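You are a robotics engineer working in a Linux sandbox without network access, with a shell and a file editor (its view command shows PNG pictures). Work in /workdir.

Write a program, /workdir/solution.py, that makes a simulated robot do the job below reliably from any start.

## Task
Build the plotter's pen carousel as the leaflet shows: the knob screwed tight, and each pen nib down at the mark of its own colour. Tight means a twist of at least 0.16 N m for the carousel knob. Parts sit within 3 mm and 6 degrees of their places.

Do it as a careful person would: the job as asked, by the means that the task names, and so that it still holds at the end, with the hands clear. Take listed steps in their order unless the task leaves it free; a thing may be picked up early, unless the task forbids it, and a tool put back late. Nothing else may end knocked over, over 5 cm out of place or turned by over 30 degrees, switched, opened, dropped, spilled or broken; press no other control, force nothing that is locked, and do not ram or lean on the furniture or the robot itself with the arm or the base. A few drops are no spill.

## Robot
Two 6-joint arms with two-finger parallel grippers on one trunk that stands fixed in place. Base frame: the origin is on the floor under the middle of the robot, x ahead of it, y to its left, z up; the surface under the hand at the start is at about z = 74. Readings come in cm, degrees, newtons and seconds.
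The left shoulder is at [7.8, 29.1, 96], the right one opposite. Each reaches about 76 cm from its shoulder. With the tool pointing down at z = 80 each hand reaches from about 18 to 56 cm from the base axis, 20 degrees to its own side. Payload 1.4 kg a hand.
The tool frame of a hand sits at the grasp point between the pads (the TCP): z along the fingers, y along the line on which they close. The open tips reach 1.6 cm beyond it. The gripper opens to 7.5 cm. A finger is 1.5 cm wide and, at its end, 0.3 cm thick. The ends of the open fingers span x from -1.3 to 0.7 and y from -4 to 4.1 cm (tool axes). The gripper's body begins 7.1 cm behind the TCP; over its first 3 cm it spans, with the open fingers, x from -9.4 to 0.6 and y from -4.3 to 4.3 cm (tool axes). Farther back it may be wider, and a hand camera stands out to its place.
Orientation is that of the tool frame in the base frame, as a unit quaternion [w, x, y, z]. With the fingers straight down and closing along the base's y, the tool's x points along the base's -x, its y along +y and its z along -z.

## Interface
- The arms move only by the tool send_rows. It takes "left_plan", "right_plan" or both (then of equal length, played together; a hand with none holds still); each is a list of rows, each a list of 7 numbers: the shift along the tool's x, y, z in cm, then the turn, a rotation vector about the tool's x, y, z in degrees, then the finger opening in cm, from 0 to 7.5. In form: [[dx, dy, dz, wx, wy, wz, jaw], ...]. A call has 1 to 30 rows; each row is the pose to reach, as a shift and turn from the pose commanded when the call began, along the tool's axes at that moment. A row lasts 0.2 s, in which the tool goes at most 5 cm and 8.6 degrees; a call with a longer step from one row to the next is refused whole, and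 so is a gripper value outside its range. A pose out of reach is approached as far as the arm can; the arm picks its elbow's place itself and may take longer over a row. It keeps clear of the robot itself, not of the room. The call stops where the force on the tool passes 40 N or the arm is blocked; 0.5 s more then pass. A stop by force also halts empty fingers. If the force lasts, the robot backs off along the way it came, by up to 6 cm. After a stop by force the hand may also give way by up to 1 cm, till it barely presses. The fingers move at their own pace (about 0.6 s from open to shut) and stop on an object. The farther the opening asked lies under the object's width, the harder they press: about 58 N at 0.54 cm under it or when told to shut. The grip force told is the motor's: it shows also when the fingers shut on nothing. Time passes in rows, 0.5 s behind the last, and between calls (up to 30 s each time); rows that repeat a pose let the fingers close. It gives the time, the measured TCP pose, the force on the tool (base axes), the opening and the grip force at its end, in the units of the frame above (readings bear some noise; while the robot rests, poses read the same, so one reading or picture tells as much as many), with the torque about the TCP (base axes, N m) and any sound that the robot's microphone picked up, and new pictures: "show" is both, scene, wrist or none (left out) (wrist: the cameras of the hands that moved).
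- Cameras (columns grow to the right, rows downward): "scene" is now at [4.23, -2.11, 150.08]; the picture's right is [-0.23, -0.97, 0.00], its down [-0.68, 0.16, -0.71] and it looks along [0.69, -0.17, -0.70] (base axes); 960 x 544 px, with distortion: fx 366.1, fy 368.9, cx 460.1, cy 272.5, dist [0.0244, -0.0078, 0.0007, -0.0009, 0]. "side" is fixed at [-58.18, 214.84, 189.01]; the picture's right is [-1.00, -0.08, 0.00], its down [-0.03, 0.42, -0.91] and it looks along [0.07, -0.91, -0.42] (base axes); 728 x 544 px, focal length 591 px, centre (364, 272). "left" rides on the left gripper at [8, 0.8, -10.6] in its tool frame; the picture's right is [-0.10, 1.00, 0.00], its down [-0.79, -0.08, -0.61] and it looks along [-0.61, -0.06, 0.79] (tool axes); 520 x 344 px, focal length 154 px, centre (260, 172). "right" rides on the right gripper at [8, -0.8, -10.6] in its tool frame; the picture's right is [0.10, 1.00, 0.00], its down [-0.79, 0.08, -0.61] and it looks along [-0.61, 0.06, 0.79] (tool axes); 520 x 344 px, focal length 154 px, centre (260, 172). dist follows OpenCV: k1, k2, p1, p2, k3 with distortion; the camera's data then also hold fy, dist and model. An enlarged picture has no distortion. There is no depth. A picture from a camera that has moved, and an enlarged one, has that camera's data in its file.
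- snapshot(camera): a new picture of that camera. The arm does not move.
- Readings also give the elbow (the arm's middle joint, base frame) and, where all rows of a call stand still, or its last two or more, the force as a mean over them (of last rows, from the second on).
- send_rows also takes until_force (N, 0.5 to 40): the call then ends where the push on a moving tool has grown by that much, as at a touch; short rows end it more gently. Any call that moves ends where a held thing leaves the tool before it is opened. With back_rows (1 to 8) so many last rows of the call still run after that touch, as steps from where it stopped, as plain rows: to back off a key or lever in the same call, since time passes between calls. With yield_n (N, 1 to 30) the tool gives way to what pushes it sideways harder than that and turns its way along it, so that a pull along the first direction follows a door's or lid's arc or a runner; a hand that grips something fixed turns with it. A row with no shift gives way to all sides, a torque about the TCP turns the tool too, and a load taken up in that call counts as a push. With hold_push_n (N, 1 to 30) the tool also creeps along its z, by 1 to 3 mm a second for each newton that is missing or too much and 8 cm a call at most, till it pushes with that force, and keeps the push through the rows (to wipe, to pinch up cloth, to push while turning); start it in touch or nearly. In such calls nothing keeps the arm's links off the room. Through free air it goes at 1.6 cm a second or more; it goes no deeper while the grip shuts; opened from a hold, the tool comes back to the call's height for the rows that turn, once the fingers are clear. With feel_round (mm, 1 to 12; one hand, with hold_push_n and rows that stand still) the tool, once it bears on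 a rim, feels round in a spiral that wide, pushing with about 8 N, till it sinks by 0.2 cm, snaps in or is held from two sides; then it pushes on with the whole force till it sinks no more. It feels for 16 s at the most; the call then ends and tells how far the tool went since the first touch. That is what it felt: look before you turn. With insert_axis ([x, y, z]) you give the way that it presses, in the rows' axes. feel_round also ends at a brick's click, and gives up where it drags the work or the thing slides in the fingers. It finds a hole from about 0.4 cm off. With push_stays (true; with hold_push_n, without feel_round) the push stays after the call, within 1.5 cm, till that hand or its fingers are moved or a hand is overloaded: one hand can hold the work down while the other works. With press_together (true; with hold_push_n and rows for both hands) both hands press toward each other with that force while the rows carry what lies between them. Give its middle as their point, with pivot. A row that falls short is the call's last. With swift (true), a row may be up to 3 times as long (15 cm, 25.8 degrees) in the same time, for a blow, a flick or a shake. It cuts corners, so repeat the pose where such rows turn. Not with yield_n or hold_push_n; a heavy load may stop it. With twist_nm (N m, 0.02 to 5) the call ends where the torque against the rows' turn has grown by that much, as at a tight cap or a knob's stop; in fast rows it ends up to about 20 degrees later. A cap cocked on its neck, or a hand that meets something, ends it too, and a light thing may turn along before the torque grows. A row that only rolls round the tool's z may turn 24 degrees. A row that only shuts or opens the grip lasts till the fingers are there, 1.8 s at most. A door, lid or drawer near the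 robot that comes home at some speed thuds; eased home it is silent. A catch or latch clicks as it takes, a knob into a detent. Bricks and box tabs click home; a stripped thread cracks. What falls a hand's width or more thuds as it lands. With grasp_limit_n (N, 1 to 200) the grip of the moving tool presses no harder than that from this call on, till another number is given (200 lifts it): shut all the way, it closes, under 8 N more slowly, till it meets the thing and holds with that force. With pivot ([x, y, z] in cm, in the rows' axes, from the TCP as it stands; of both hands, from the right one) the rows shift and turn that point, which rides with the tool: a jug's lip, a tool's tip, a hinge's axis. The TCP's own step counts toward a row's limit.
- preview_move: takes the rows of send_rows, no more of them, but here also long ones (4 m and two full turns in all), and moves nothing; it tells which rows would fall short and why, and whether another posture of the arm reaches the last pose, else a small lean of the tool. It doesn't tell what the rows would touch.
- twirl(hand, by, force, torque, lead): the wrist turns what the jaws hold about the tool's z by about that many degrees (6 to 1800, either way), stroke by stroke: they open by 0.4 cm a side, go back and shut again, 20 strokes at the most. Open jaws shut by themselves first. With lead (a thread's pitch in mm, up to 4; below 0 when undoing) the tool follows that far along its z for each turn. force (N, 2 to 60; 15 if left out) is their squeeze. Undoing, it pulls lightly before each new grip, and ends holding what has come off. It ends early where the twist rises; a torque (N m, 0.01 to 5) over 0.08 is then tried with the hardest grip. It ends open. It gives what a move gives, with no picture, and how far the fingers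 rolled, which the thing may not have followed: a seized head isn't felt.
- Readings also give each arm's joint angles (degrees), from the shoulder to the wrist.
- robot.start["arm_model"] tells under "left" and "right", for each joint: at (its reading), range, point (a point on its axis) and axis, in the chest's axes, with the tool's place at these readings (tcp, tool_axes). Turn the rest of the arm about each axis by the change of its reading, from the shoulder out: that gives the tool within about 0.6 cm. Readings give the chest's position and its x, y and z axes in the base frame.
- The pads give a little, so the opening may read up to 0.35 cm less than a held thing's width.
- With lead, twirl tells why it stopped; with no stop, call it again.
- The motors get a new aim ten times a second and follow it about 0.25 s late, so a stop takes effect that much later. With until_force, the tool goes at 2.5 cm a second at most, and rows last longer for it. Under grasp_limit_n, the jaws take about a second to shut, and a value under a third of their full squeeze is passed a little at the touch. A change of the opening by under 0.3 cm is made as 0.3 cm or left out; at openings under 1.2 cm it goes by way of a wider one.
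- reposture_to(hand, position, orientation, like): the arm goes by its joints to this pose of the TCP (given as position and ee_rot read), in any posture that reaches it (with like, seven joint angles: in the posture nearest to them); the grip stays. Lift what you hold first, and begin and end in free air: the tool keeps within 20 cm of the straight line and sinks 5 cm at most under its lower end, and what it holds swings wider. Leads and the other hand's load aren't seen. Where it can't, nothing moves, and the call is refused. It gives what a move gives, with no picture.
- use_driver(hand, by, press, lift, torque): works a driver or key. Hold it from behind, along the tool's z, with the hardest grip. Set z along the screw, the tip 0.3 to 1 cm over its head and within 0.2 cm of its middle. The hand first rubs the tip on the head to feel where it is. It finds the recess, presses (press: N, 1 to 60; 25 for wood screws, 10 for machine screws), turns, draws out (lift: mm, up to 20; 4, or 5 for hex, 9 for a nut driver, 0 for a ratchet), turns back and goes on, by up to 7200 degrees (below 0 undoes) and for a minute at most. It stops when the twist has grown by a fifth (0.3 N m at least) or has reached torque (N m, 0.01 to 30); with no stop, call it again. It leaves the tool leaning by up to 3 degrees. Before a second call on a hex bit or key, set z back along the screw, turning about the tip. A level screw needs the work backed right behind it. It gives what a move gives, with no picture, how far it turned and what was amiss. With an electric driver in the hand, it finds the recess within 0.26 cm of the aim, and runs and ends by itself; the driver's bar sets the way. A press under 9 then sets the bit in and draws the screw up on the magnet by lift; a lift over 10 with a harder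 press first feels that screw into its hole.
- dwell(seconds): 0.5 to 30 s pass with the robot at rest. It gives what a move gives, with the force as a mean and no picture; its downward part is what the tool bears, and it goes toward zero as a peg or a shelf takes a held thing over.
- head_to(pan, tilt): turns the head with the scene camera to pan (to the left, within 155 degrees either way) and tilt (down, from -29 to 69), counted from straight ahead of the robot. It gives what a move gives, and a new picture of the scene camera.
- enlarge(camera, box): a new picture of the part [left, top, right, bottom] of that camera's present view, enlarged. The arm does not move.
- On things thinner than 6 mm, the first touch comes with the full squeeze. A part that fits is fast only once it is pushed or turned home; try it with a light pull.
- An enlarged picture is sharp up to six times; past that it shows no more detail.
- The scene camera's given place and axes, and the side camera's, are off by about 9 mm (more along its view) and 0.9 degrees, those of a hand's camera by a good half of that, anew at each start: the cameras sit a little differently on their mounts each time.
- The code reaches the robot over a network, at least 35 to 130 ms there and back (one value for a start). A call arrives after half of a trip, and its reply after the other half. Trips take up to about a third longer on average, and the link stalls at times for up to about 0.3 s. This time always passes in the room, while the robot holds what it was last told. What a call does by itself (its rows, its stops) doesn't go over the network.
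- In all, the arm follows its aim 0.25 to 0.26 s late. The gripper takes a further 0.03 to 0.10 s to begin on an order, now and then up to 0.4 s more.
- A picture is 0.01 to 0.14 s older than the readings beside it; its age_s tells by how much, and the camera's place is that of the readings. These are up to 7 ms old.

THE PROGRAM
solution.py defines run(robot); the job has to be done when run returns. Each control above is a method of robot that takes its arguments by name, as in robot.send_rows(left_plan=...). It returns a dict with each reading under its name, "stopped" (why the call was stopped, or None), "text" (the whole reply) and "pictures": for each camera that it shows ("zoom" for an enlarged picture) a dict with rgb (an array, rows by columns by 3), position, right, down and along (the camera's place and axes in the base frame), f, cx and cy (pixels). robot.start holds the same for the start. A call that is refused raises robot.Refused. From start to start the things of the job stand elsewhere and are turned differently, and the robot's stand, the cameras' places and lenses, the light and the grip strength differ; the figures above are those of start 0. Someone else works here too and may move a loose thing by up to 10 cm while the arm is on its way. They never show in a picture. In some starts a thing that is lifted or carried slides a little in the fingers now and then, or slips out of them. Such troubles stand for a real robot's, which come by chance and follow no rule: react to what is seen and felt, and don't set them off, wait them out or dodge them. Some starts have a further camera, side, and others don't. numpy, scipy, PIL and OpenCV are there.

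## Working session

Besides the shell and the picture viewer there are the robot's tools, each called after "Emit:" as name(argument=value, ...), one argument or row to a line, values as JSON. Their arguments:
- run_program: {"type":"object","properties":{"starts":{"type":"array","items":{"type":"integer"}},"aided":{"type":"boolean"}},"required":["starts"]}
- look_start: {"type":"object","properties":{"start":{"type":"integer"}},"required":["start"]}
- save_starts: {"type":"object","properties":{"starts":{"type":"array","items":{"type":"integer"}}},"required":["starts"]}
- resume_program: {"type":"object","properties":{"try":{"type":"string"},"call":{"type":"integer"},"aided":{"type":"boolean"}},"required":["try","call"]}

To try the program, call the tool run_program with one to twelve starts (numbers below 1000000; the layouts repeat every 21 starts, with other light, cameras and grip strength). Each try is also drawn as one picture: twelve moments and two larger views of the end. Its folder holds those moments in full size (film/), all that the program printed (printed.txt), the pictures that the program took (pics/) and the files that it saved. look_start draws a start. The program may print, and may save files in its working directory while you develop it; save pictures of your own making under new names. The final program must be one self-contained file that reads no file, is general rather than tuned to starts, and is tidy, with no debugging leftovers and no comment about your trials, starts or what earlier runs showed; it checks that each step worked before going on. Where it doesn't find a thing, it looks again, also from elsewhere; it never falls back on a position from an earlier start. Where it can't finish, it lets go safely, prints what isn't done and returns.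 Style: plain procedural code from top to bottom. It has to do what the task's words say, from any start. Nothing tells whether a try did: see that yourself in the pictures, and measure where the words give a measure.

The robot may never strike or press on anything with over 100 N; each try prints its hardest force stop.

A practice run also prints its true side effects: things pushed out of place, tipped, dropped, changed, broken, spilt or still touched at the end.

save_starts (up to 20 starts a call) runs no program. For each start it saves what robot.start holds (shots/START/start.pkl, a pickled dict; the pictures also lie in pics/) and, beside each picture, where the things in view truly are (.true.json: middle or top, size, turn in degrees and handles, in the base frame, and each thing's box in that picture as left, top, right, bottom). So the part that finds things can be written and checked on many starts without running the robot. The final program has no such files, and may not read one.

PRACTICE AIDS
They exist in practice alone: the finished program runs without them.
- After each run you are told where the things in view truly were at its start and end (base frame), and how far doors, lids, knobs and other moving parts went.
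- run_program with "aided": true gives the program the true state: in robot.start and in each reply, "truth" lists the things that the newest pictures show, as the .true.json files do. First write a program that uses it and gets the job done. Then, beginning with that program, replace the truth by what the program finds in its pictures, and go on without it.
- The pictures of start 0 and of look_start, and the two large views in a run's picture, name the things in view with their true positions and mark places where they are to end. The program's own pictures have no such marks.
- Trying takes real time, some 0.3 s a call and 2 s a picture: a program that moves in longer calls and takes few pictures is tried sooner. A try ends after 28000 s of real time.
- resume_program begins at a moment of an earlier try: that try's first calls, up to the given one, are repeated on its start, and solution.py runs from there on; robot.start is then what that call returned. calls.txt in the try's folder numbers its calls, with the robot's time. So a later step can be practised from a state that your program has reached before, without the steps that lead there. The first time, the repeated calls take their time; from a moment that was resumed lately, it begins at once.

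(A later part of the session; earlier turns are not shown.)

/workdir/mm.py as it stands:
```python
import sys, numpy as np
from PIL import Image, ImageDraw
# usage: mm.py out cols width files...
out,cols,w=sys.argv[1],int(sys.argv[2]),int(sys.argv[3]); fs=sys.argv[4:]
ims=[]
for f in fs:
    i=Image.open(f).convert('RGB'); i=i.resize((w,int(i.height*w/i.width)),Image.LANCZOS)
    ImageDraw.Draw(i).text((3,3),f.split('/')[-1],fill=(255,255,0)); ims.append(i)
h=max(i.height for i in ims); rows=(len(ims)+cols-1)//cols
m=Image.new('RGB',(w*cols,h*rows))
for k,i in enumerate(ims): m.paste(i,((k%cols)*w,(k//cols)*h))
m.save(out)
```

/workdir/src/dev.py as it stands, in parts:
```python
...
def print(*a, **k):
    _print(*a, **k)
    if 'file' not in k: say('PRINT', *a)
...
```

```bash
cd /workdir && for s in 1 2 5 7 8 9 12 16; do echo == $s; grep -B3 -A1 -E "'by': 720" runs/012_start$s/log.txt | grep -E '^  #|TEXT' | sed -E "s/\{'hand.*\}//; s/  */ /g" | cut -c1-150; done | head -120
```

```text
== 1
 #200 328s r [34.8 -6. 84.5] F [-0. -0. -1.] Tz -0.02 jaw 0.0 21 the grip shut on nothing
 TEXT fingers rolled: 460.0 | strokes: 4 | stopped: the grip shut on nothing
 #203 330s r [35.1 -6.3 84.3] n3 d[-0.08 -0.01 -1.31] err[ 0.09 -0.17 0.98] 1.0 F [-3. 2. 25.] Tz -0.05 jaw 0.0 20 
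 #204 331s r [34.8 -6.5 83.8] n2 d[-0.09 0.17 -0.98] err[-0.15 -0.36 0.41] 1.3 F [-5. 0. 31.] Tz 0.03 jaw 0.0 21 
 #205 332s r [34.9 -6.5 83.7] n2 d[ 0.15 0.36 -0.41] err[-0.11 -0.39 0.34] 1.1 F [-6. 3. 39.] Tz 0.01 jaw 0.0 20 
 #206 334s r [35. -6. 84.6] F [-1. -2. 2.] Tz -0.04 jaw 0.0 21 the jaws are shut, and hold nothing
 TEXT fingers rolled: 0.0 | strokes: 0 | stopped: the jaws are shut, and hold nothing
 #231 378s r [35.5 -6.9 85.6] n2 d[ 0.06 0.01 -0.27] err[-0.03 -0.03 0.03] 0.5 F [-0. 1. 1.] Tz 0.01 jaw 5.65 0 
 #232 380s r [35.6 -6.9 83. ] n3 d[ 0.03 0.03 -2.63] err[0.06 0.01 0.07] 0.2 F [ 0. 0. -1.] Tz -0.06 jaw 5.65 0 
 #233 429s r [35.4 -6.9 84. ] F [ 1. -0. 0.] Tz -0.03 jaw 0.0 18 the grip shut on nothing
 TEXT stops so far: 1, the hardest at 46 N | fingers rolled: 460.0 | strokes: 4 | stopped: the grip shut on nothing
 #259 475s r [35.7 -6.8 82.9] n3 d[ 0.1 0.03 -2.52] err[0.08 0.11 0.11] 0.3 F [ 0. -1. 0.] Tz 0.0 jaw 5.68 0 
 #260 476s r [35.6 -6.9 82.8] n2 d[-0.08 -0.11 -0.11] err[ 0. 0.04 -0.02] 0.2 F [-0. -0. 0.] Tz -0.01 jaw 5.68 0 
 #261 527s r [35.4 -6.9 83.8] F [ 0. -1. -0.] Tz 0.03 jaw 0.0 22 the grip shut on nothing
 TEXT stops so far: 2, the hardest at 46 N | fingers rolled: 460.0 | strokes: 4 | stopped: the grip shut on nothing
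 #264 528s r [35.7 -6.9 84. ] n3 d[-0.14 -0.02 -1.27] err[ 0.16 -0.11 0.99] 0.5 F [-2. 2. 23.] Tz -0.03 jaw 0.0 22 
 #265 530s r [35.3 -7.1 83.4] n3 d[-0.16 0.11 -0.99] err[-0.15 -0.33 0.41] 1.4 F [-3. 2. 31.] Tz 0.0 jaw 0.0 22 
 #266 531s r [35.4 -7.2 83.4] n2 d[ 0.15 0.33 -0.41] err[-0.11 -0.37 0.34] 0.9 F [-4. 4. 38.] Tz 0.02 jaw 0.0 21 
 #267 533s r [35.6 -6.7 84.2] F [-1. -0. 3.] Tz -0.01 jaw 0.0 22 the jaws are shut, and hold nothing
 TEXT stops so far: 2, the hardest at 46 N | fingers rolled: 0.0 | strokes: 0 | stopped: the jaws are shut, and hold nothing
 #292 578s r [35.7 -6.9 85.3] n2 d[ 0.11 -0.06 -0.23] err[0.02 0.02 0.03] 0.4 F [-1. -0. 0.] Tz -0.02 jaw 5.71 0 
 #293 579s r [35.6 -6.9 82.7] n3 d[-0.02 -0.02 -2.63] err[-0.04 0.08 0.02] 0.4 F [ 1. -1. 1.] Tz -0.01 jaw 5.71 0 
 #294 629s r [35.4 -6.9 83.6] F [1. 0. 1.] Tz -0.01 jaw 0.0 2 the grip shut on nothing
 TEXT stops so far: 3, the hardest at 46 N | fingers rolled: 460.0 | strokes: 4 | stopped: the grip shut on nothing
 #320 675s r [35.7 -7. 82.7] n3 d[ 0.03 0.02 -2.46] err[-0.01 0.03 0.2 ] 0.2 F [-0. 0. 1.] Tz 0.01 jaw 5.71 0 
 #321 676s r [35.7 -7. 82.4] n2 d[ 0.01 -0.03 -0.2 ] err[-0.01 0.02 -0.08] 0.3 F [-1. -0. 1.] Tz 0.0 jaw 5.71 0 
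 #322 727s r [35.5 -7.2 83.3] F [1. 0. 0.] Tz 0.01 jaw 4.7 0 the twist at the wrist rose to the torque asked for
 TEXT stops so far: 4, the hardest at 46 N | fingers rolled: 344.0 | strokes: 6 | stopped: the twist at the wrist rose to the torque asked for
== 2
 #173 292s r [34.8 -5.9 83.2] F [-1. -1. -0.] Tz 0.02 jaw 4.75 0 
 TEXT fingers rolled: 720.0 | strokes: 6
 #176 293s r [34.9 -5.9 83.2] n2 d[-0. -0.05 0.15] err[ 0.03 0.17 -0.04] 0.9 F [-1. -1. -1.] Tz -0.05 jaw 4.75 0 
 #177 294s r [34.8 -6. 83.3] n2 d[-0.03 -0.17 0.04] err[-0.05 0.05 -0.01] 0.3 F [-1. -0. 0.] Tz -0.04 jaw 4.75 0 
 #178 350s r [34.9 -5.9 82.8] F [ 0. -1. -0.] Tz 0.01 jaw 4.75 0 
 TEXT fingers rolled: 720.0 | strokes: 6
 #181 352s r [34.9 -6. 83. ] n2 d[-0.02 -0.11 0.24] err[ 0.03 0.02 -0.01] 0.2 F [ 1. 1. -0.] Tz 0.0 jaw 4.75 0 
 #182 424s r [35. -6. 82.8] F [-1. -1. 0.] Tz 0.0 jaw 4.72 0 
 TEXT fingers rolled: 720.0 | strokes: 8
 #185 426s r [34.8 -6.1 82.7] n2 d[-0.1 -0. -0.04] err[-0.06 -0.03 -0.05] 0.4 F [ 1. 0. -0.] Tz 0.04 jaw 4.72 0 
 #186 440s r [34.9 -6.3 82.7] F [1. 1. 0.] Tz -0.04 jaw 4.69 0 the twist at the wrist rose to the torque asked for
 TEXT fingers rolled: 15.0 | strokes: 2 | stopped: the twist at the wrist rose to the torque asked for
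== 5
 #183 312s r [34.7 -6.8 84. ] F [-0. 0. 0.] Tz 0.04 jaw 7.01 0 
 TEXT fingers rolled: 720.0 | strokes: 6
 #186 314s r [34.9 -6.9 83.4] n2 d[ 0.19 -0.03 -0.65] err[0.03 0.05 0.09] 0.7 F [-2. -1. -0.] Tz 0.0 jaw 7.01 0 
 #187 373s r [34.8 -6.8 84. ] F [ 0. 0. -1.] Tz 0.03 jaw 4.68 0 
 TEXT fingers rolled: 720.0 | strokes: 6
 #190 375s r [34.8 -6.8 83.3] n2 d[ 0.06 -0.01 -0.98] err[-0.07 0.06 0.25] 0.4 F [-0. -1. 1.] Tz 0.0 jaw 4.68 0 
 #191 376s r [34.8 -6.9 83. ] n2 d[ 0.07 -0.06 -0.25] err[-0.1 -0.02 0.02] 0.4 F [-1. -0. 0.] Tz -0.01 jaw 4.68 0 
 #192 442s r [34.8 -6.9 83.3] F [ 0. 1. -1.] Tz -0.02 jaw 4.6 0 the twist at the wrist rose to the torque asked for
 TEXT fingers rolled: 695.0 | strokes: 7 | stopped: the twist at the wrist rose to the torque asked for
== 7
 #161 253s r [35.7 -7. 81.9] F [ 1. -0. 0.] Tz 0.0 jaw 4.6 0 
 TEXT fingers rolled: 720.0 | strokes: 6
 #164 258s r [35. -6.3 83.2] n3 d[-0.31 0.03 1.44] err[-0.01 -0.2 -0.09] 0.6 F [-1. -0. -0.] Tz 0.01 jaw 4.6 0 
 #165 259s r [35. -6.1 83.3] n2 d[0.01 0.2 0.09] err[ 0.02 -0.04 0.04] 0.2 F [-1. 1. 0.] Tz -0.02 jaw 4.6 0 
 #166 342s r [34.9 -7.3 81.8] F [-1. -0. 0.] Tz 0.0 jaw 7.45 0 
 TEXT fingers rolled: 720.0 | strokes: 6
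 #169 344s r [35. -6.2 83.1] n3 d[0.33 0.5 1.21] err[-0.02 -0.1 0.08] 0.4 F [-1. -1. 0.] Tz 0.0 jaw 7.45 0 
 #170 437s r [34.9 -7.1 81.5] F [ 0. 1. -0.] Tz 0.01 jaw 7.47 0 
 TEXT fingers rolled: 713.0 | strokes: 7
 #174 443s r [35.1 -6. 82.5] n3 d[-0.13 0.09 1.27] err[ 0.1 0.06 -0.23] 0.4 F [ 0. -0. -1.] Tz -0.01 jaw 7.47 0 
 #175 444s r [35. -6. 82.9] n2 d[-0.1 -0.06 0.23] err[0.01 0.06 0.12] 0.3 F [ 2. 1. -1.] Tz 0.01 jaw 7.47 0 
 #176 461s r [34.9 -6. 82.8] F [1. 1. 0.] Tz 0.01 jaw 4.69 0 the twist at the wrist rose to the torque asked for
 TEXT fingers rolled: 58.0 | strokes: 2 | stopped: the twist at the wrist rose to the torque asked for
== 8
 #181 255s r [34. -6.1 83.4] F [ 1. 0. -1.] Tz 0.04 jaw 4.61 0 
 TEXT fingers rolled: 720.0 | strokes: 6
 #184 257s r [33.9 -6. 83.4] n2 d[ 0. -0.09 -0.13] err[0.01 0.1 0.11] 0.2 F [-1. -1. 1.] Tz -0.01 jaw 4.61 0 
 #185 310s r [33.8 -6. 83.2] F [ 0. 1. -0.] Tz 0.03 jaw 4.58 0 
 TEXT fingers rolled: 720.0 | strokes: 6
 #188 311s r [33.9 -6.1 83.1] n2 d[ 0. 0. -0.12] err[0.01 0.03 0.08] 0.4 F [-0. 0. 1.] Tz -0.02 jaw 4.58 0 
 #189 373s r [33.8 -6. 83.1] F [-1. -1. 0.] Tz 0.03 jaw 4.61 0 
 TEXT fingers rolled: 720.0 | strokes: 7
 #192 374s r [33.9 -6.1 82.6] n2 d[-0.06 -0.05 -0.34] err[-0.03 -0.04 -0.15] 0.6 F [ 1. 1. -0.] Tz 0.0 jaw 4.61 0 
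 #193 376s r [34. -6. 82.8] n2 d[0.03 0.04 0.15] err[0.09 0.06 0.04] 0.3 F [-1. -2. -1.] Tz 0.01 jaw 4.61 0 
 #194 392s r [33.8 -6. 82.8] F [1. 1. 0.] Tz -0.01 jaw 4.64 0 the twist at the wrist rose to the torque asked for
 TEXT fingers rolled: 29.0 | strokes: 2 | stopped: the twist at the wrist rose to the torque asked for
== 9
 #186 322s r [34.8 -5.8 83.6] F [-1. -1. 0.] Tz -0.02 jaw 7.04 0 
 TEXT fingers rolled: 720.0 | strokes: 6
 #189 323s r [35. -5.8 83.2] n2 d[ 0.05 0.01 -0.32] err[-0. 0.19 -0.01] 0.4 F [-1. -0. 0.] Tz -0.02 jaw 7.04 0 
 #190 324s r [35. -5.9 83.2] n2 d[ 0. -0.19 0.01] err[ 0.06 0.06 -0.04] 0.4 F [-0. -0. -0.] Tz 0.01 jaw 7.04 0 
 #191 395s r [34.9 -5.9 83.4] F [-2. -1. 0.] Tz 0.03 jaw 7.04 0 
 TEXT fingers rolled: 720.0 | strokes: 6
 #194 396s r [35.1 -5.9 83. ] n2 d[ 0.03 -0.07 -0.36] err[ 0.12 0.09 -0.03] 0.3 F [-0. 1. -1.] Tz -0.01 jaw 7.04 0 
 #195 461s r [35. -5.9 83. ] F [1. 0. 1.] Tz 0.03 jaw 4.66 0 
 TEXT fingers rolled: 720.0 | strokes: 7
 #198 463s r [35. -5.9 82.9] n2 d[-0.02 0.02 -0.34] err[0.04 0.06 0.11] 0.3 F [-1. -1. 0.] Tz -0.01 jaw 4.66 0 
 #199 478s r [35. -6.1 82.8] F [-0. 0. 0.] Tz -0.02 jaw 4.78 0 the twist at the wrist rose to the torque asked for
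 TEXT fingers rolled: 25.0 | strokes: 2 | stopped: the twist at the wrist rose to the torque asked for
== 12
 #156 266s r [35.2 -6.1 82.3] F [-0. 0. -1.] Tz 0.02 jaw 6.92 0 
 TEXT fingers rolled: 720.0 | strokes: 6
 #159 267s r [35.1 -6. 83.1] n2 d[-0.04 -0.09 0.91] err[ 0.07 0.05 -0.08] 0.5 F [-0. -0. -0.] Tz 0.0 jaw 6.92 0 
 #160 331s r [34.9 -6. 82.4] F [-0. -1. 0.] Tz 0.03 jaw 6.89 0 
 TEXT fingers rolled: 720.0 | strokes: 6
 #163 333s r [35. -6. 82.8] n2 d[-0.02 -0.04 0.6 ] err[ 0.04 0.12 -0.14] 0.1 F [ 1. -0. -1.] Tz -0.02 jaw 6.89 0 
 #164 334s r [35. -6. 83.] n2 d[-0.04 -0.12 0.14] err[ 0.02 0.07 -0.01] 0.1 F [ 2. 1. -0.] Tz -0.01 jaw 6.89 0 
 #165 401s r [35.1 -6. 82. ] F [-1. -0. 1.] Tz 0.05 jaw 6.99 0 
 TEXT fingers rolled: 720.0 | strokes: 6
 #168 403s r [35.1 -6.1 82.5] n2 d[-0.04 -0.1 0.79] err[ 0.07 0.03 -0.19] 0.4 F [-0. 2. -0.] Tz -0.01 jaw 6.99 0 
 #169 404s r [35.1 -6.1 82.7] n2 d[-0.07 -0.03 0.19] err[ 0.12 0.02 -0.02] 0.3 F [ 0. 0. -1.] Tz 0.01 jaw 6.99 0 
 #170 420s r [35.1 -6.1 82.7] F [1. 0. 0.] Tz -0.03 jaw 4.63 0 the twist at the wrist rose to the torque asked for
 TEXT fingers rolled: 8.0 | strokes: 2 | stopped: the twist at the wrist rose to the torque asked for
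== 16
 #187 281s r [35.1 -6.1 83.2] F [-0. 1. 0.] Tz -0.01 jaw 4.61 0 
 TEXT fingers rolled: 720.0 | strokes: 6
 #190 283s r [35. -6. 83.2] n2 d[-0.12 0.1 0.2 ] err[ 0.04 -0.04 -0.05] 0.4 F [ 0. -1. -0.] Tz -0.02 jaw 4.61 0 
 #191 347s r [35. -6. 82.8] F [-1. -1. 0.] Tz 0.01 jaw 6.98 0 
 TEXT fingers rolled: 720.0 | strokes: 6
 #194 348s r [34.8 -6.1 82.9] n2 d[-0.07 -0.02 0.17] err[-0.12 -0.12 -0.11] 0.4 F [ 1. 1. -0.] Tz 0.03 jaw 6.98 0 
 #195 349s r [35. -5.9 83.1] n2 d[0.12 0.12 0.11] err[0.08 0.06 0.12] 0.5 F [-1. -1. 0.] Tz 0.01 jaw 6.98 0 
 #196 350s r [34.9 -6. 83. ] n2 d[-0.08 -0.06 -0.12] err[-0.01 0.01 -0.01] 0.4 F [-2. -2. 1.] Tz 0.01 jaw 6.98 0 
 #197 422s r [34.8 -6.1 82.8] F [0. 0. 0.] Tz 0.01 jaw 6.98 0 the twist at the wrist rose to the torque asked for
 TEXT fingers rolled: 679.0 | strokes: 7 | stopped: the twist at the wrist rose to the torque asked for
```

```bash
cd /workdir && W=170 ./lg 012_start1 'do_step orange' 150 '^(  #.*(left the|fell|stopped)|[a-zP]|  L|   ->|    mis)' | sed '/do_step blue/,$d'; W=170 ./lg 012_start2 'do_step blue' 30 '^(  #.*(left the|fell|stopped)|[a-zP]|  L|   ->|    mis)'
```

```text
do_step orange
insert orange
take orange
plan_grasp orange
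 -> right heading 2 outward -16 lean 20 room 2.3
 L195 orange 0.66 g5 at [51.66 -43.96 79.13] moved [1.31 -1.65 -0.05] [-0.7 -1.2 -0.] tilt 1.4 y-85.0 t0
 L196 orange 0.61 g1 at [50.07 -42.71 79.16] moved [-0.28 -0.41 0.03] [-0. -0.3 0.] tilt 1.7 y-85.0 t0
 L197 orange 0.64 g3 at [49.84 -42.64 83.54] moved [-0.07 0.01 -0.06] [0.3 0.3 0.] tilt 1.4 y-83.0 t1
 -> grip point [0. -0. 0.85] lean 19.0 side -0.2
 #452 880s r [41.2 -15.1 91.3] n14 d[-10.26 34.02 -1.16] err[1.94 -6.58 1.29] 1.3 F [0. -1. -1.] Tz 0.04 jaw 0.0 16 stopped in row 9 (right hand): the held thing left the
PRINT orange pen: the right hand did not get there: stopped in row 9 (right hand): the held thing left the tool; the commanded pose is now the measured one; looking again
find_again orange
survey
search scene
 L198 base 0.48 g6 at [36.25 -6.91 76.04] moved [-1.79 -2.02 0.04] [-0.3 -1. 41.3] tilt 1.1 y-49.0 t0
view_carousel left
 L199 base 0.62 g7 at [35.78 -6.25 77.47] moved [0.28 0.53 -0.22] [0.2 -0.1 3.3] tilt 0.2 y-49.0 t0
 -> offset [1.11 -0.02 -0.07] twist [-0.46 -1.17 0.15]
view_carousel right
 L200 base 0.53 g7 at [34.17 -4.8 77.65] moved [-1.32 1.98 0.03] [-0. -0.5 1.1] tilt 0.5 y-49.0 t0
 -> offset [2.2 -0.45 -0.44] twist [1.11 1.73 -4.94]
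 L201 orange 0.26 g5 at [39.03 -9.79 77.96] moved [-0.55 -1.36 -0.81] [0.8 -0. 0.] tilt 0.8 y33.0 t94
survey
search scene
 L202 orange 0.29 g31 at [41.56 -15.8 78.71] moved [0.64 -2.11 -0.79] [-94.3 -2.3 2.3] tilt 94.3 y33.0 t94
 L203 orange 0.17 g31 at [50.96 21.99 80.96] moved [1.39 -3.54 1.46] [43.6 -77.8 -1.1] tilt 89.2 y33.0 t94
 L204 orange 0.16 g31 at [47.4 16.3 78.69] moved [-1.5 -0.53 -0.81] [1.3 -1.1 -0.] tilt 1.7 y33.0 t94
 L205 orange 0.57 g31 at [37.12 -10.92 78.35] moved [-1.83 -2.23 -1.15] [-0.6 -2.7 0.] tilt 2.8 y33.0 t94
 L206 orange 0.17 g31 at [51.77 -39.62 80.09] moved [1.51 2.3 0.59] [-63. -66.9 -2.] tilt 91.9 y33.0 t94
 L207 orange 0.21 g31 at [48. -32.59 78.25] moved [-1.45 0.86 -1.25] [1.1 0.3 0.] tilt 1.1 y33.0 t94
search scene
 L208 orange 0.34 g31 at [41.24 -16.15 79.43] moved [0.35 -1.47 -0.07] [91.2 17.9 -1.4] tilt 92.9 y33.0 t94
 L209 orange 0.17 g31 at [49.8 20.67 81.25] moved [0.3 -3.91 1.75] [-59.5 70.9 -3.2] tilt 92.5 y33.0 t94
 L210 orange 0.15 g31 at [49.23 12.07 81.24] moved [0.31 -3.89 1.74] [-44.2 77.6 -0.6] tilt 89.3 y33.0 t94
 L211 orange 0.63 g31 at [37.05 -11.77 78.63] moved [-0.63 0.48 -0.87] [-0.7 -2.5 0.] tilt 2.6 y33.0 t94
 L212 orange 0.66 g31 at [37.02 -11.76 78.7] moved [-1.95 -2.18 -0.8] [-0.8 -2.6 0.] tilt 2.7 y33.0 t94
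 L213 orange 0.66 g31 at [36.92 -11.74 78.9] moved [2.11 1.64 -0.6] [-0.8 -2.7 -0.] tilt 2.8 y33.0 t94
search scene
 L214 orange 0.34 g31 at [40.79 -13.95 79.89] moved [0.09 -1.19 0.39] [92.3 18.4 -1.3] tilt 94.1 y33.0 t94
 L215 orange 0.20 g31 at [47.61 17.2 78.25] moved [-1.18 -0.53 -1.25] [-1.4 -0.2 -0.] tilt 1.4 y33.0 t94
 L216 orange 0.14 g31 at [52.24 26.18 81.36] moved [2.65 -0.1 1.86] [9.3 85.3 -0.3] tilt 85.8 y33.0 t94
 L217 orange 0.59 g31 at [37.1 -10.16 78.02] moved [-1.64 -2.39 -1.48] [-0.6 -2.4 -0.] tilt 2.5 y33.0 t94
 L218 orange 0.18 g31 at [50.63 -29.68 80.77] moved [1.6 2.75 1.27] [-48.8 -79.1 -2.7] tilt 92.9 y33.0 t94
 L219 orange 0.29 g31 at [50.79 -38.11 80.86] moved [0.88 2.88 1.36] [-59.6 -66. -0.1] tilt 88.9 y33.0 t94
search right
 L220 orange 0.30 g31 at [41.64 -16.84 78.84] moved [1.22 -2.33 -0.66] [-90.2 -18.8 -0.4] tilt 92.2 y33.0 t94
 L221 orange 0.33 g31 at [41.83 -16.38 78.49] moved [0.7 -0.83 -1.01] [86.8 17.6 -0.9] tilt 88.5 y33.0 t94
 L222 orange 0.27 g31 at [41.24 -16.9 79.34] moved [0.75 -1.22 -0.16] [-89.7 -18.9 -0.1] tilt 91.7 y33.0 t94
 L223 orange 0.66 g31 at [37.04 -11.32 79.36] moved [-1.39 0.57 -0.14] [0.3 -1.3 -0.] tilt 1.3 y33.0 t94
 L224 orange 0.66 g31 at [36.98 -11.36 79.49] moved [0.04 2.05 -0.01] [0.4 -1.7 -0.] tilt 1.7 y33.0 t94
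 L225 orange 0.49 g31 at [38.76 -10.39 76.97] moved [-0.76 -0.18 -2.53] [0.3 -1.9 0.] tilt 2.0 y33.0 t94
search right
 L226 orange 0.21 g31 at [38.27 -21.9 80.4] moved [-0.28 -1.99 0.9] [-84.8 -21.8 3.7] tilt 87.6 y33.0 t94
 L227 orange 0.19 g31 at [37.82 -20.89 80.61] moved [-0.36 -2.18 1.11] [86.1 17.7 -0.5] tilt 87.9 y33.0 t94
 L228 orange 0.17 g31 at [38.08 -21.32 80.44] moved [-0.6 -2.82 0.94] [85.6 17.1 -1.] tilt 87.3 y33.0 t94
 L229 orange 0.30 g31 at [51.83 -41.86 79.54] moved [0.21 1.13 0.04] [90.1 21. 1.8] tilt 92.5 y33.0 t94
 L230 orange 0.18 g31 at [38.82 -21.4 79.68] moved [-0.21 -1.91 0.18] [-88.7 -20.2 1.3] tilt 90.9 y33.0 t94
 L231 orange 0.11 g31 at [49.94 -34.65 79.85] moved [0.27 -0.19 0.35] [87.8 17.3 -1.3] tilt 89.5 y33.0 t94
search left
 L232 orange 0.49 g31 at [41. -6.28 77.33] moved [0.16 2.47 -2.17] [2.7 3.2 -0.] tilt 4.2 y33.0 t94
 L233 orange 0.22 g31 at [46.37 25.17 81.16] moved [-1.12 -1.66 1.66] [-89.2 -0.7 0.7] tilt 89.2 y33.0 t94
 L234 orange 0.21 g31 at [48.98 19.39 80.37] moved [1.5 1.01 0.87] [93. 2.7 2.7] tilt 93.0 y33.0 t94
 L235 orange 0.16 g31 at [39.86 -11.69 77.46] moved [0.48 1.6 -2.04] [75. 56.6 1.7] tilt 94.0 y33.0 t94
 L236 orange 0.20 g31 at [47.72 25.43 79.97] moved [-0.21 -0.65 0.47] [-89.8 -0.1 0.1] tilt 89.8 y33.0 t94
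 L237 orange 0.12 g31 at [67.44 9.59 76.56] moved [1.29 1.66 -2.94] [84.2 36.5 -0.9] tilt 91.8 y33.0 t94
PRINT orange pen: not found: orange pen; looking again
find_again orange
survey
search scene
 L238 base 0.49 g6 at [36.25 -6.9 76.02] moved [-1.81 -2.01 0.02] [-0.3 -1. 41.4] tilt 1.0 y-49.0 t0
view_carousel left
 L239 base 0.66 g7 at [35.5 -6.83 77.61] moved [0.02 -0.06 -0.09] [-0. 0.1 3.3] tilt 0.1 y-49.0 t0
 -> offset [1.07 0.04 -0.06] twist [-0.54 -1.19 0.19]
view_carousel right
 L240 base 0.66 g7 at [35.45 -6.52 77.49] moved [-0.03 0.24 -0.14] [0.1 0.6 1.3] tilt 0.6 y-49.0 t0
 -> offset [2.11 -0.68 -0.33] twist [1.45 1.28 -5.12]
 L241 orange 0.17 g5 at [39.34 -7. 76.46] moved [-0.22 1.39 -2.31] [-0.1 0. 0.] tilt 0.1 y33.0 t94
survey
search scene
 L242 orange 0.34 g31 at [41.2 -15.1 79.35] moved [0.42 -1.45 -0.15] [91.8 18. -1.5] tilt 93.5 y33.0 t94
 L243 orange 0.19 g31 at [51.06 22.05 80.76] moved [1.47 -3.47 1.26] [43.2 -77.4 -1.3] tilt 88.6 y33.0 t94
 L244 orange 0.18 g31 at [47.52 16.28 78.48] moved [-1.43 -0.66 -1.02] [-0.3 -0.7 -0.] tilt 0.8 y33.0 t94
 L245 orange 0.65 g31 at [37.09 -10.92 78.37] moved [-1.73 -2.25 -1.13] [-0.8 -2.7 0.] tilt 2.8 y33.0 t94
 L246 orange 0.18 g31 at [51.67 -39.49 80.01] moved [1.4 2.43 0.51] [-59.4 -65.9 -0.1] tilt 88.7 y33.0 t94
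 L247 orange 0.17 g31 at [47.71 -32.53 78.61] moved [-1.59 0.85 -0.89] [-1.6 1.1 -0.] tilt 1.9 y33.0 t94
search scene
 L248 orange 0.35 g31 at [41.23 -16.15 79.43] moved [0.37 -1.39 -0.07] [91.4 18. -1.4] tilt 93.2 y33.0 t94
 L249 orange 0.18 g31 at [50.08 20.85 80.87] moved [0.47 -3.74 1.37] [-49.7 77. 4.5] tilt 91.7 y33.0 t94
 L250 orange 0.13 g31 at [47.26 15.26 78.87] moved [-1.61 -0.76 -0.63] [1.2 -1.4 -0.] tilt 1.8 y33.0 t94
 L251 orange 0.64 g31 at [37.03 -11.77 78.67] moved [-0.71 0.44 -0.83] [-0.8 -2.6 -0.] tilt 2.8 y33.0 t94
 L252 orange 0.66 g31 at [36.96 -11.75 78.8] moved [2.09 1.59 -0.7] [-0.7 -2.6 0.] tilt 2.7 y33.0 t94
 L253 orange 0.62 g31 at [39.71 -6.31 78.65] moved [0.68 3.23 -0.85] [-0.4 -2.7 -0.] tilt 2.7 y33.0 t94
search scene
 L254 orange 0.28 g31 at [40.72 -13.91 80.11] moved [0.04 -1.29 0.61] [90.9 19. -0.3] tilt 92.9 y33.0 t94
 L255 orange 0.14 g31 at [47.3 27.51 78.08] moved [-2.28 1.21 -1.42] [-0.9 2.5 -0.] tilt 2.6 y33.0 t94
 L256 orange 0.21 g31 at [47.59 17.19 78.28] moved [-1.2 -0.54 -1.22] [-1.5 -0.2 -0.] tilt 1.5 y33.0 t94
 L257 orange 0.57 g31 at [37.03 -10.15 78.16] moved [-1.72 -2.39 -1.34] [-0.7 -2.4 -0.] tilt 2.5 y33.0 t94
 L258 orange 0.22 g31 at [50.44 -29.52 80.6] moved [1.39 2.9 1.1] [-45.7 -75.3 -1.9] tilt 88.1 y33.0 t94
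 L259 orange 0.28 g31 at [50.81 -38.17 80.77] moved [0.88 2.82 1.27] [-59.8 -65.1 -0.9] tilt 88.4 y33.0 t94
search right
 L260 orange 0.58 g31 at [44.3 -16.71 75.83] moved [3.56 -2.06 -3.67] [-91. -18.5 -0.8] tilt 92.9 y33.0 t94
insert orange
take orange
plan_grasp orange
 -> left heading -81 outward -49 lean -55 room 2.2
 L261 orange 0.65 g5 at [43.23 -17.17 74.88] moved [-1.51 -0.5 -0.39] [1.1 0.1 -1.1] tilt 93.7 y33.0 t94
 L262 orange 0.59 g1 at [44.83 -16.62 74.83] moved [0.1 0.06 -0.05] [0.2 0. -0.1] tilt 93.5 y33.0 t94
 L263 orange 0.45 g3 at [44.79 -16.9 76.47] moved [-0.01 -0.41 -0.11] [0.5 -0. -1.2] tilt 92.9 y15.0 t93
 L264 orange 0.44 g65 at [44.79 -16.94 76.46] moved [-0. -0.45 -0.12] [0.4 -0. -1.2] tilt 93.0 y15.0 t93
 -> grip point [0.06 -0.01 1.54] lean -53.2 side 1.1
PRINT orange pen: the left hand did not get there: it fell short; looking again
find_again orange
survey
search scene
 L265 base 0.49 g6 at [36.23 -6.9 76.06] moved [-1.84 -1.95 0.06] [-0.3 -1. 41.3] tilt 1.0 y-49.0 t0
view_carousel right
 L266 base 0.66 g7 at [35.47 -6.78 77.62] moved [-0. -0.02 -0.07] [0.1 0.1 4.7] tilt 0.1 y-49.0 t0
 -> offset [2.09 -0.65 -0.33] twist [1.56 1.22 -5.17]
insert orange
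 L267 base 0.60 g5 at [36.18 -5.91 77.68] moved [0.7 0.86 0.05] [4.4 2.6 -4.4] tilt 5.1 y-49.0 t0
 L268 orange 0.43 g3 at [38.52 -8.44 87.04] moved [-0.03 0.04 0.03] [0.7 1. -0.] tilt 4.2 y67.0 t5
 L269 orange 0.45 g65 at [38.51 -8.48 86.94] moved [-0.04 0.01 -0.06] [0.8 0.9 -0.] tilt 4.1 y67.0 t5
line_up left
 L270 base 0.61 g1 at [35.51 -6.68 77.77] moved [0.03 0.08 0.15] [-0.1 0.6 -0.] tilt 0.6 y-49.0 t0
 L271 orange 0.43 g1 at [39.25 -8.66 82.54] moved [0.02 0.05 0.19] [-0.3 0.2 -0.] tilt 0.4 y64.0 t1
 L272 orange 0.44 g65 at [39.24 -8.68 82.47] moved [0.01 0.04 0.12] [-0.1 0. -0.] tilt 0.5 y64.0 t1
 misfit orange [0.16 3.69 0.53]
 L273 base 0.61 g1 at [35.57 -6.74 77.66] moved [0.09 0.02 0.03] [-0.1 0.1 -0.] tilt 0.1 y-49.0 t0
 L274 orange 0.41 g1 at [39.31 -8.64 82.47] moved [0.01 0.02 0.06] [-0.2 0.2 0.] tilt 0.3 y63.0 t0
 L275 orange 0.41 g65 at [39.29 -8.66 82.37] moved [-0.01 -0.01 -0.04] [0. -0. -0.] tilt 0.4 y63.0 t0
 L276 orange 0.43 polished at [39.28 -8.68 82.32] moved [-0.02 -0.02 -0.1] [0.1 -0.1 -0.] tilt 0.5 y63.0 t0
 misfit orange [0.15 3.54 0.51]
 L277 base 0.62 g1 at [35.49 -6.8 77.68] moved [0.02 -0.04 0.05] [-0. -0. -0.] tilt 0.0 y-49.0 t0
 L278 orange 0.38 g1 at [39.42 -8.58 82.54] moved [0.03 0.04 0.16] [-0.2 0.3 -0.] tilt 0.5 y63.0 t1
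 L279 orange 0.43 g65 at [39.41 -8.6 82.47] moved [0.02 0.02 0.09] [-0.1 0.1 -0.] tilt 0.4 y63.0 t1
 misfit orange [0.07 3.69 0.43]
 -> offset [1.12 0.57 -0.06] twist [2.43 0.53 4.23]
lower left
 L280 base 0.63 g1 at [35.39 -6.86 77.59] moved [-0.09 -0.1 -0.04] [0.3 0.1 -0.2] tilt 0.3 y-49.0 t0
 L281 orange 0.44 g1 at [39.57 -8.66 81.39] moved [0.01 0.01 0.06] [-0.1 0.2 -0.] tilt 0.5 y63.0 t1
 L282 orange 0.44 g65 at [39.57 -8.67 81.38] moved [0.01 0. 0.05] [-0.2 0.2 -0.] tilt 0.5 y63.0 t1
 misfit orange [0.13 2.62 0.49]
 L283 base 0.65 g1 at [35.39 -6.88 77.6] moved [-0.08 -0.12 -0.02] [-0. 0.1 0.2] tilt 0.1 y-49.0 t0
 L284 orange 0.40 g1 at [39.57 -8.6 79.85] moved [0.03 0.05 0.28] [-1.1 0.6 0.] tilt 1.4 y63.0 t1
 L285 orange 0.42 g65 at [39.53 -8.66 79.54] moved [-0.01 -0.01 -0.03] [0.1 -0.1 0.] tilt 0.1 y63.0 t1
 misfit orange [0.11 0.76 0.11]
 L286 base 0.66 g1 at [35.46 -6.78 77.66] moved [-0.01 -0.02 0.03] [0.1 0. 0.1] tilt 0.1 y-49.0 t0
 L287 orange 0.45 g1 at [39.54 -8.6 78.91] moved [0.04 0.06 0.3] [-1.1 0.8 -0.] tilt 1.5 y63.0 t1
 misfit orange [0.08 0.14 1.45]
let_go left
do_step blue
insert blue
take blue
plan_grasp blue
 -> right heading -1 outward -1 lean 20 room 4.0
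 L178 blue 0.64 g5 at [46.99 -31. 78.92] moved [-0.06 -0.52 -0.26] [-0.5 0.5 -0.] tilt 0.7 y-85.0 t0
 L179 blue 0.64 g1 at [46.97 -30.48 79.01] moved [-0.08 -0. 0.09] [-0.1 -0.7 0.] tilt 0.6 y-85.0 t0
 #353 618s r [46.6 -30.3 86.6] n6 d[-0.01 0.05 4.6] err[0.03 0.08 -0.21] 0.2 F [-0. -0. -2.] Tz -0.03 jaw 0.0 4 stopped in row 6 (right hand): the held thing left the too
PRINT blue pen: the right hand did not get there: stopped in row 6 (right hand): the held thing left the tool; the commanded pose is now the measured one; looking again
find_again blue
survey
search scene
 L180 base 0.49 g6 at [35.15 -6.29 77.28] moved [-2.5 -1.9 1.28] [-0.5 0.2 -4.2] tilt 0.6 y-50.0 t0
view_carousel left
 L181 base 0.62 g7 at [34.66 -5.95 77.48] moved [-0.35 0.32 -0.16] [0.3 0.8 -2.1] tilt 0.9 y-50.0 t0
 -> offset [-0.88 2. -0.16] twist [-2.04 0.83 0.93]
view_carousel right
 L182 base 0.57 g7 at [34.94 -5.55 77.66] moved [-0.07 0.73 0.04] [-0.3 -0.6 2.5] tilt 0.7 y-50.0 t0
 -> offset [-1.09 1.61 -0.07] twist [-0.43 -0.43 1.27]
 L183 blue 0.22 g5 at [35.02 -2.83 76.82] moved [1.42 -0.72 -1.96] [-0.1 -0.4 0.] tilt 0.4 y-79.0 t0
survey
search scene
 L184 blue 0.68 g31 at [47.39 -30.8 78.56] moved [-0.93 0.65 -0.94] [0.5 0.9 0.] tilt 1.1 y-79.0 t0
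insert blue
take blue
plan_grasp blue
 -> right heading -1 outward -1 lean 20 room 4.0
 L185 blue 0.63 g5 at [47.16 -31.03 78.87] moved [0.16 -0.49 -0.31] [0.2 0.5 -0.] tilt 0.6 y-79.0 t0
 L186 blue 0.65 g1 at [46.95 -30.67 78.98] moved [-0.05 -0.13 0.11] [-0.2 -0.3 0.] tilt 0.2 y-79.0 t0
 L187 blue 0.62 g3 at [47.07 -30.58 83.26] moved [-0.01 0.01 -0.09] [0.1 1. -0.] tilt 1.2 y-78.0 t0
```

```bash
cd /workdir && python3 mm.py pics/a.png 4 400 runs/012_start1/L{202,208,220,226,260,261,263,271,281,284,287,289}*.jpg; ls runs/012_start1/pics | wc -l; ls runs/012_start1/pics | head -5
```

```text
756
000_left.json
000_left.png
000_right.json
000_right.png
000_scene.json
```

View /workdir/pics/a.png

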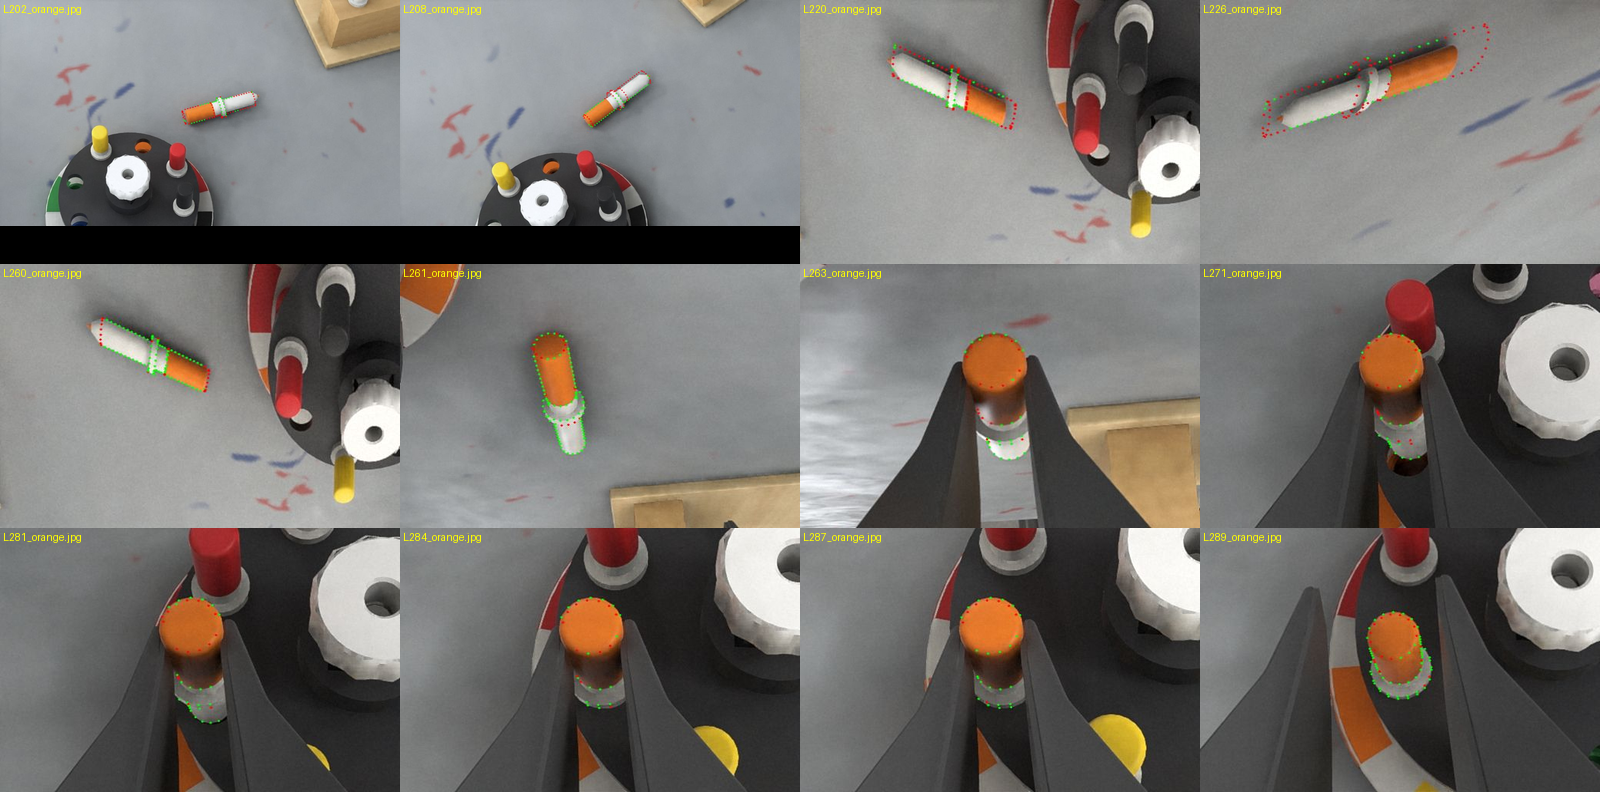

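```bash
cd /workdir && grep -hE "L(1[0-9]|2[0-9]|3[0-9]) tube" runs/012_start5/log.txt | cut -c1-170; echo; grep -hE "L[0-9]+ base" runs/012_start9/log.txt | head -12 | cut -c1-170; echo;  W=190 ./lg 012_start16 'do_step yellow' 36 '^(  #|[a-zP]|  L|   ->|    mis)'
```

```text
  L19 tube 0.68 g25 at [ 53.53 -42.07  76.83] moved [-1.54  1.27  0.83] [ 0.2  0.1 -0. ] tilt 0.2 true [53.4, -42.8, 76.2] y-54.0 t0
  L29 tube 0.08 g5 at [ 55.64 -41.18  77.49] moved [1.38 1.47 1.68] [-1.7 -1.3 -0. ] tilt 2.2 true [55.2, -37.1, 76.2] y-50.0 t0
  L30 tube 0.11 g91 at [ 56.85 -40.32  74.17] moved [ 2.58  2.33 -1.64] [-19.3  -1.4   0.2] tilt 19.3 true [55.4, -36.4, 76.2] y-50.0 t0
  L34 tube 0.21 g5 at [36.71 -5.99 76.56] moved [ 1.84  0.89 -0.24] [ 1.4  0.6 -0. ] tilt 1.5 true [55.4, -36.4, 76.2] y-50.0 t0
  L35 tube 0.29 polished at [38.35 -4.67 74.67] moved [ 3.48  2.21 -2.13] [ 7.   1.1 -0.1] tilt 7.1 true [55.4, -36.4, 76.2] y-50.0 t0
  L36 tube 0.56 g25 at [ 55.38 -35.55  76.78] moved [-1.52  0.94  0.78] [ 2.1  2.8 -0. ] tilt 3.6 true [55.4, -36.4, 76.2] y-50.0 t0
  L37 tube 0.74 g5 at [ 56.11 -37.52  76.01] moved [ 0.09 -1.56  0.1 ] [-0.3  0.2  0. ] tilt 0.4 true [55.4, -36.4, 76.2] y-50.0 t0
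  L38 tube 0.76 g1 at [ 56.   -36.21  76.  ] moved [-0.01 -0.25 -0.02] [-0.2 -0.1  0. ] tilt 0.5 true [55.4, -36.4, 76.2] y-50.0 t0
  L39 tube 0.59 g3 at [ 55.95 -36.26  77.74] moved [-0.04  0.03  0.01] [-0.  0. -0.] tilt 0.6 true [55.3, -36.4, 77.9] y-50.0 t0

  L1 base 0.79 g6 at [ 51.76 -22.38  78.37] moved [-2.68 -0.34  2.37] [-0.3  1.1 11.9] tilt 1.2 true [53.1, -21.5, 77.6] y-78.0 t0
  L31 base 0.80 g7 at [ 52.96 -22.31  78.71] moved [0.77 0.25 0.95] [-2.6  0.4  1.1] tilt 2.7 true [53.1, -21.5, 77.6] y-78.0 t0
  L33 base 0.79 g7 at [ 53.08 -21.59  77.39] moved [ 0.89  0.97 -0.24] [-0.6  0.7  2. ] tilt 0.9 true [53.1, -21.5, 77.6] y-78.0 t0
  L34 base 0.18 g5 at [ 50.65 -22.02  77.88] moved [-1.53  0.54  0.26] [ 0.8 -0.   0.2] tilt 0.8 true [50.0, -27.8, 77.7] y-79.0 t0
  L35 base 0.12 g49 at [ 51.25 -26.66  76.17] moved [-0.94 -4.09 -1.46] [ 0.8  1.2 -2.2] tilt 1.4 true [50.0, -27.8, 77.6] y-79.0 t0
  L36 base 0.79 g6 at [ 48.63 -28.68  78.47] moved [-2.77 -0.23  2.47] [-0.3  1.1 11. ] tilt 1.2 true [50.0, -27.8, 77.6] y-79.0 t0
  L37 base 0.79 g7 at [ 49.07 -28.97  77.68] moved [-0.03 -0.01 -0.08] [-0.1  0.1  0.9] tilt 0.1 true [50.0, -27.8, 77.6] y-79.0 t0
  L38 base 0.79 g7 at [ 49.09 -28.73  77.59] moved [-0.01  0.23 -0.04] [-0.1  0.2  2.5] tilt 0.2 true [50.0, -27.8, 77.6] y-79.0 t0
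  L39 base 0.78 g5 at [ 49.19 -29.23  77.69] moved [ 0.09 -0.27  0.07] [ 0.6 -0.3 -0.3] tilt 0.7 true [50.0, -27.8, 77.6] y-79.0 t0
  L40 base 0.80 g1 at [ 49.06 -28.95  77.59] moved [-0.04  0.01 -0.04] [0.  0.2 0.1] tilt 0.2 true [50.0, -27.8, 77.6] y-79.0 t0
  L41 base 0.80 g3 at [ 47.82 -29.08  78.61] moved [-0.03 -0.01  0.02] [-0.  -0.2 -0. ] tilt 2.6 true [48.6, -27.9, 78.4] y-79.0 t3
  L42 base 0.80 g3 at [34.91 -6.67 79.32] moved [0. 0. 0.] [ 0. -0. -0.] tilt 1.3 true [35.6, -5.6, 79.1] y-51.0 t2

do_step yellow
insert yellow
take yellow
plan_grasp yellow
 -> left heading -7 outward -7 lean 20 room 2.2
 #277 519s l [33.2 -9.7 86.5] n2 d[0. 0. 1.5] err[0.03 -0.08 0.07] 0.0 F [-0. 1. -0.] Tz 0.02 jaw 2.45 0 
 #278 523s l [48.6 24.9 88.3] n17 d[15.43 34.56 1.85] err[-0.11 0.05 -0.07] 0.6 F [-2. -0. 0.] Tz 0.01 jaw 7.49 0 
 L144 yellow 0.64 g5 at [49.44 22.37 78.82] moved [0.47 -2.43 -0.36] [-1. -0.3 -0.] tilt 1.0 y-81.0 t0
 L145 yellow 0.63 g65 at [49.41 22.38 78.89] moved [0.44 -2.42 -0.28] [-1.4 -1.2 0.] tilt 1.8 y-81.0 t0
PRINT yellow pen: the yellow pen is not where it was; looking again
find_again yellow
 #281 525s l [48.6 24.9 88.3] n3 d[0. 0. 0.] err[0.01 0. 0.] 0.0 F [-1. 0. -0.] Tz -0.04 jaw 7.49 0 
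 #282 526s l [48.5 24.9 91.1] n4 d[0. -0. 3.] err[-0.09 -0.04 -0.14] 0.1 F [1. 0. -0.] Tz -0.05 jaw 7.49 0 
 #283 528s r [19. -50.9 100.1] n3 d[0. 0. 0.] err[0. 0. 0.] 0.1 F [1. 0. -0.] Tz -0.01 jaw 3.74 0 
survey
 #284 531s l [19. 51. 100.2] n15 d[-29.49 26.15 8.85] err[-0.02 0. 0.18] 0.4 F [1. 1. 0.] Tz -0.03 jaw 7.49 0 
search scene
 L146 base 0.46 g6 at [36.68 -6.31 75.74] moved [-1.26 -2.15 -0.26] [-0. 0.8 -1.7] tilt 0.8 y-47.0 t0
 L147 base 0.05 g6 at [51.69 -43.14 74.76] moved [-1.73 -2.61 -1.24] [-0.6 1.4 0.8] tilt 1.5 y-47.0 t0
 L148 base 0.04 g6 at [40.71 -2.17 76.46] moved [-1.05 -3.78 0.46] [2.4 2.5 1.7] tilt 3.4 y-47.0 t0
 L149 base 0.46 g6 at [36.68 -6.31 75.75] moved [3.96 2.22 -0.25] [-0. 0.8 -1.7] tilt 0.8 y-47.0 t0
 L150 base 0.14 g6 at [37.59 -6.46 74.89] moved [-3.54 3.91 -1.11] [2.6 4.1 39.8] tilt 4.8 y-47.0 t0
 L151 base 0.06 g6 at [42.24 -3.51 74.67] moved [-3.46 1.26 -1.33] [-0.8 3.2 21.4] tilt 3.3 y-47.0 t0
view_carousel left
 #290 548s l [33.1 -3.1 89.1] n22 d[14.19 -54.09 -11.17] err[-0.09 0.01 0.1] 0.4 F [-1. 2. -0.] Tz 0.0 jaw 7.49 0 
 L152 base 0.56 g7 at [34.58 -6.16 77.5] moved [-1.15 0.02 -0.28] [-0.8 0.7 -1.2] tilt 1.0 y-47.0 t0
 -> offset [-1.36 0.5 -0.46] twist [0.49 2.07 -0.7]
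view_carousel right
 #292 555s l [19.4 51. 99.9] n22 d[-15.11 54.25 10.75] err[0.38 0.03 -0.13] 0.8 F [-0. -1. -0.] Tz 0.0 jaw 7.49 0 
 #293 560s r [32.6 -8.9 89.1] n20 d[13.59 42.22 -11.1] err[-0.01 -0.18 0.11] 0.4 F [-0. -1. -0.] Tz 0.02 jaw 7.49 0 
 L153 base 0.58 g7 at [34.83 -6.13 77.59] moved [-0.9 0.04 -0.04] [0. 0.1 -0.3] tilt 0.1 y-47.0 t0
 -> offset [-1.63 -0.32 0.12] twist [0.65 -1.14 -0.23]
 L154 yellow 0.17 g5 at [38.52 -5.4 78.31] moved [-1.36 -0.67 -0.47] [-0.7 -2.3 0.] tilt 2.4 y-81.0 t0
survey
 #296 566s r [19.2 -51. 99.8] n20 d[-14.48 -42.1 10.85] err[0.24 -0.03 -0.23] 0.4 F [2. -2. 1.] Tz -0.01 jaw 7.49 0 
search scene
```

```bash
cd /workdir && ls runs/012_start8/pics | sed -n '20,30p'; cat runs/012_start8/pics/$(ls runs/012_start8/pics | grep json | sed -n 60p); echo; grep -E "L(60|61|100) " runs/012_start8/log.txt; python3 - <<'E'
import pickle
d=pickle.load(open('shots/8/start.pkl','rb')) if __import__('os').path.exists('shots/8') else None
print(d['arm_model']['right'] if d else None)
E
```

```text
009_zoom.png
010_zoom.json
010_zoom.png
011_zoom.json
011_zoom.png
013_zoom.json
013_zoom.png
014_zoom.json
014_zoom.png
015_scene.json
015_scene.png
{"position": [26.26, -14.28, 89.43], "right": [-0.7272, 0.6849, -0.0463], "down": [0.1678, 0.2428, 0.9554], "along": [0.6656, 0.6871, -0.2915], "f": 282.4, "cx": 231.5, "cy": 316.0, "age_s": 0.085}
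  L60 disc 0.75 g1 at [56.6  -1.43 75.73] moved [ 0.01  0.02 -0.01] [0.  0.  0.1] tilt 0.2 true [58.0, -0.2, 75.7] y-60.0 t0
  L61 disc 0.76 g3 at [56.47 -1.47 77.36] moved [-0.03 -0.02  0.01] [0.1 0.  0.1] tilt 0.2 true [57.9, -0.2, 77.2] y-60.0 t0
  L100 knob 0.70 g3 at [33.86 -6.16 81.13] moved [-0.05 -0.07 -0.06] [-0.   0.1 -0. ] tilt 0.2 true [35.6, -4.7, 81.2] y61.0 t0
{'at': [-34.24, 4.64, 0.0, 102.31, 72.78, 90.32, -34.14], 'range': [[-148.0, 173.0], [-88.0, 118.0], [0.0, 0.0], [2.0, 175.0], [-88.0, 88.0], [2.0, 178.0], [-118.0, 118.0]], 'point': [[6.0, -30.0, -4.09], [7.65, -31.12, 0.0], [7.65, -31.12, 0.0], [9.42, -32.32, 26.31], [30.24, -46.49, 24.91], [33.53, -48.74, 17.53], [30.27, -46.54, 13.98]], 'axis': [[0.0, 0.0, 1.0], [0.5626, 0.8267, 0.0], [0.0, 0.0, 0.0], [0.5626, 0.8267, 0.0], [0.5626, 0.8267, 0.0], [-0.8267, 0.5626, -0.0049], [0.0008, -0.0074, -1.0]], 'slides': [False, False, False, False, False, False, False], 'tcp': [25.88, -46.63, 0.88], 'tool_axes': [[-1.0, 0.0017, -0.0008], [0.0017, 1.0, -0.0074], [0.0008, -0.0074, -1.0]]}
```

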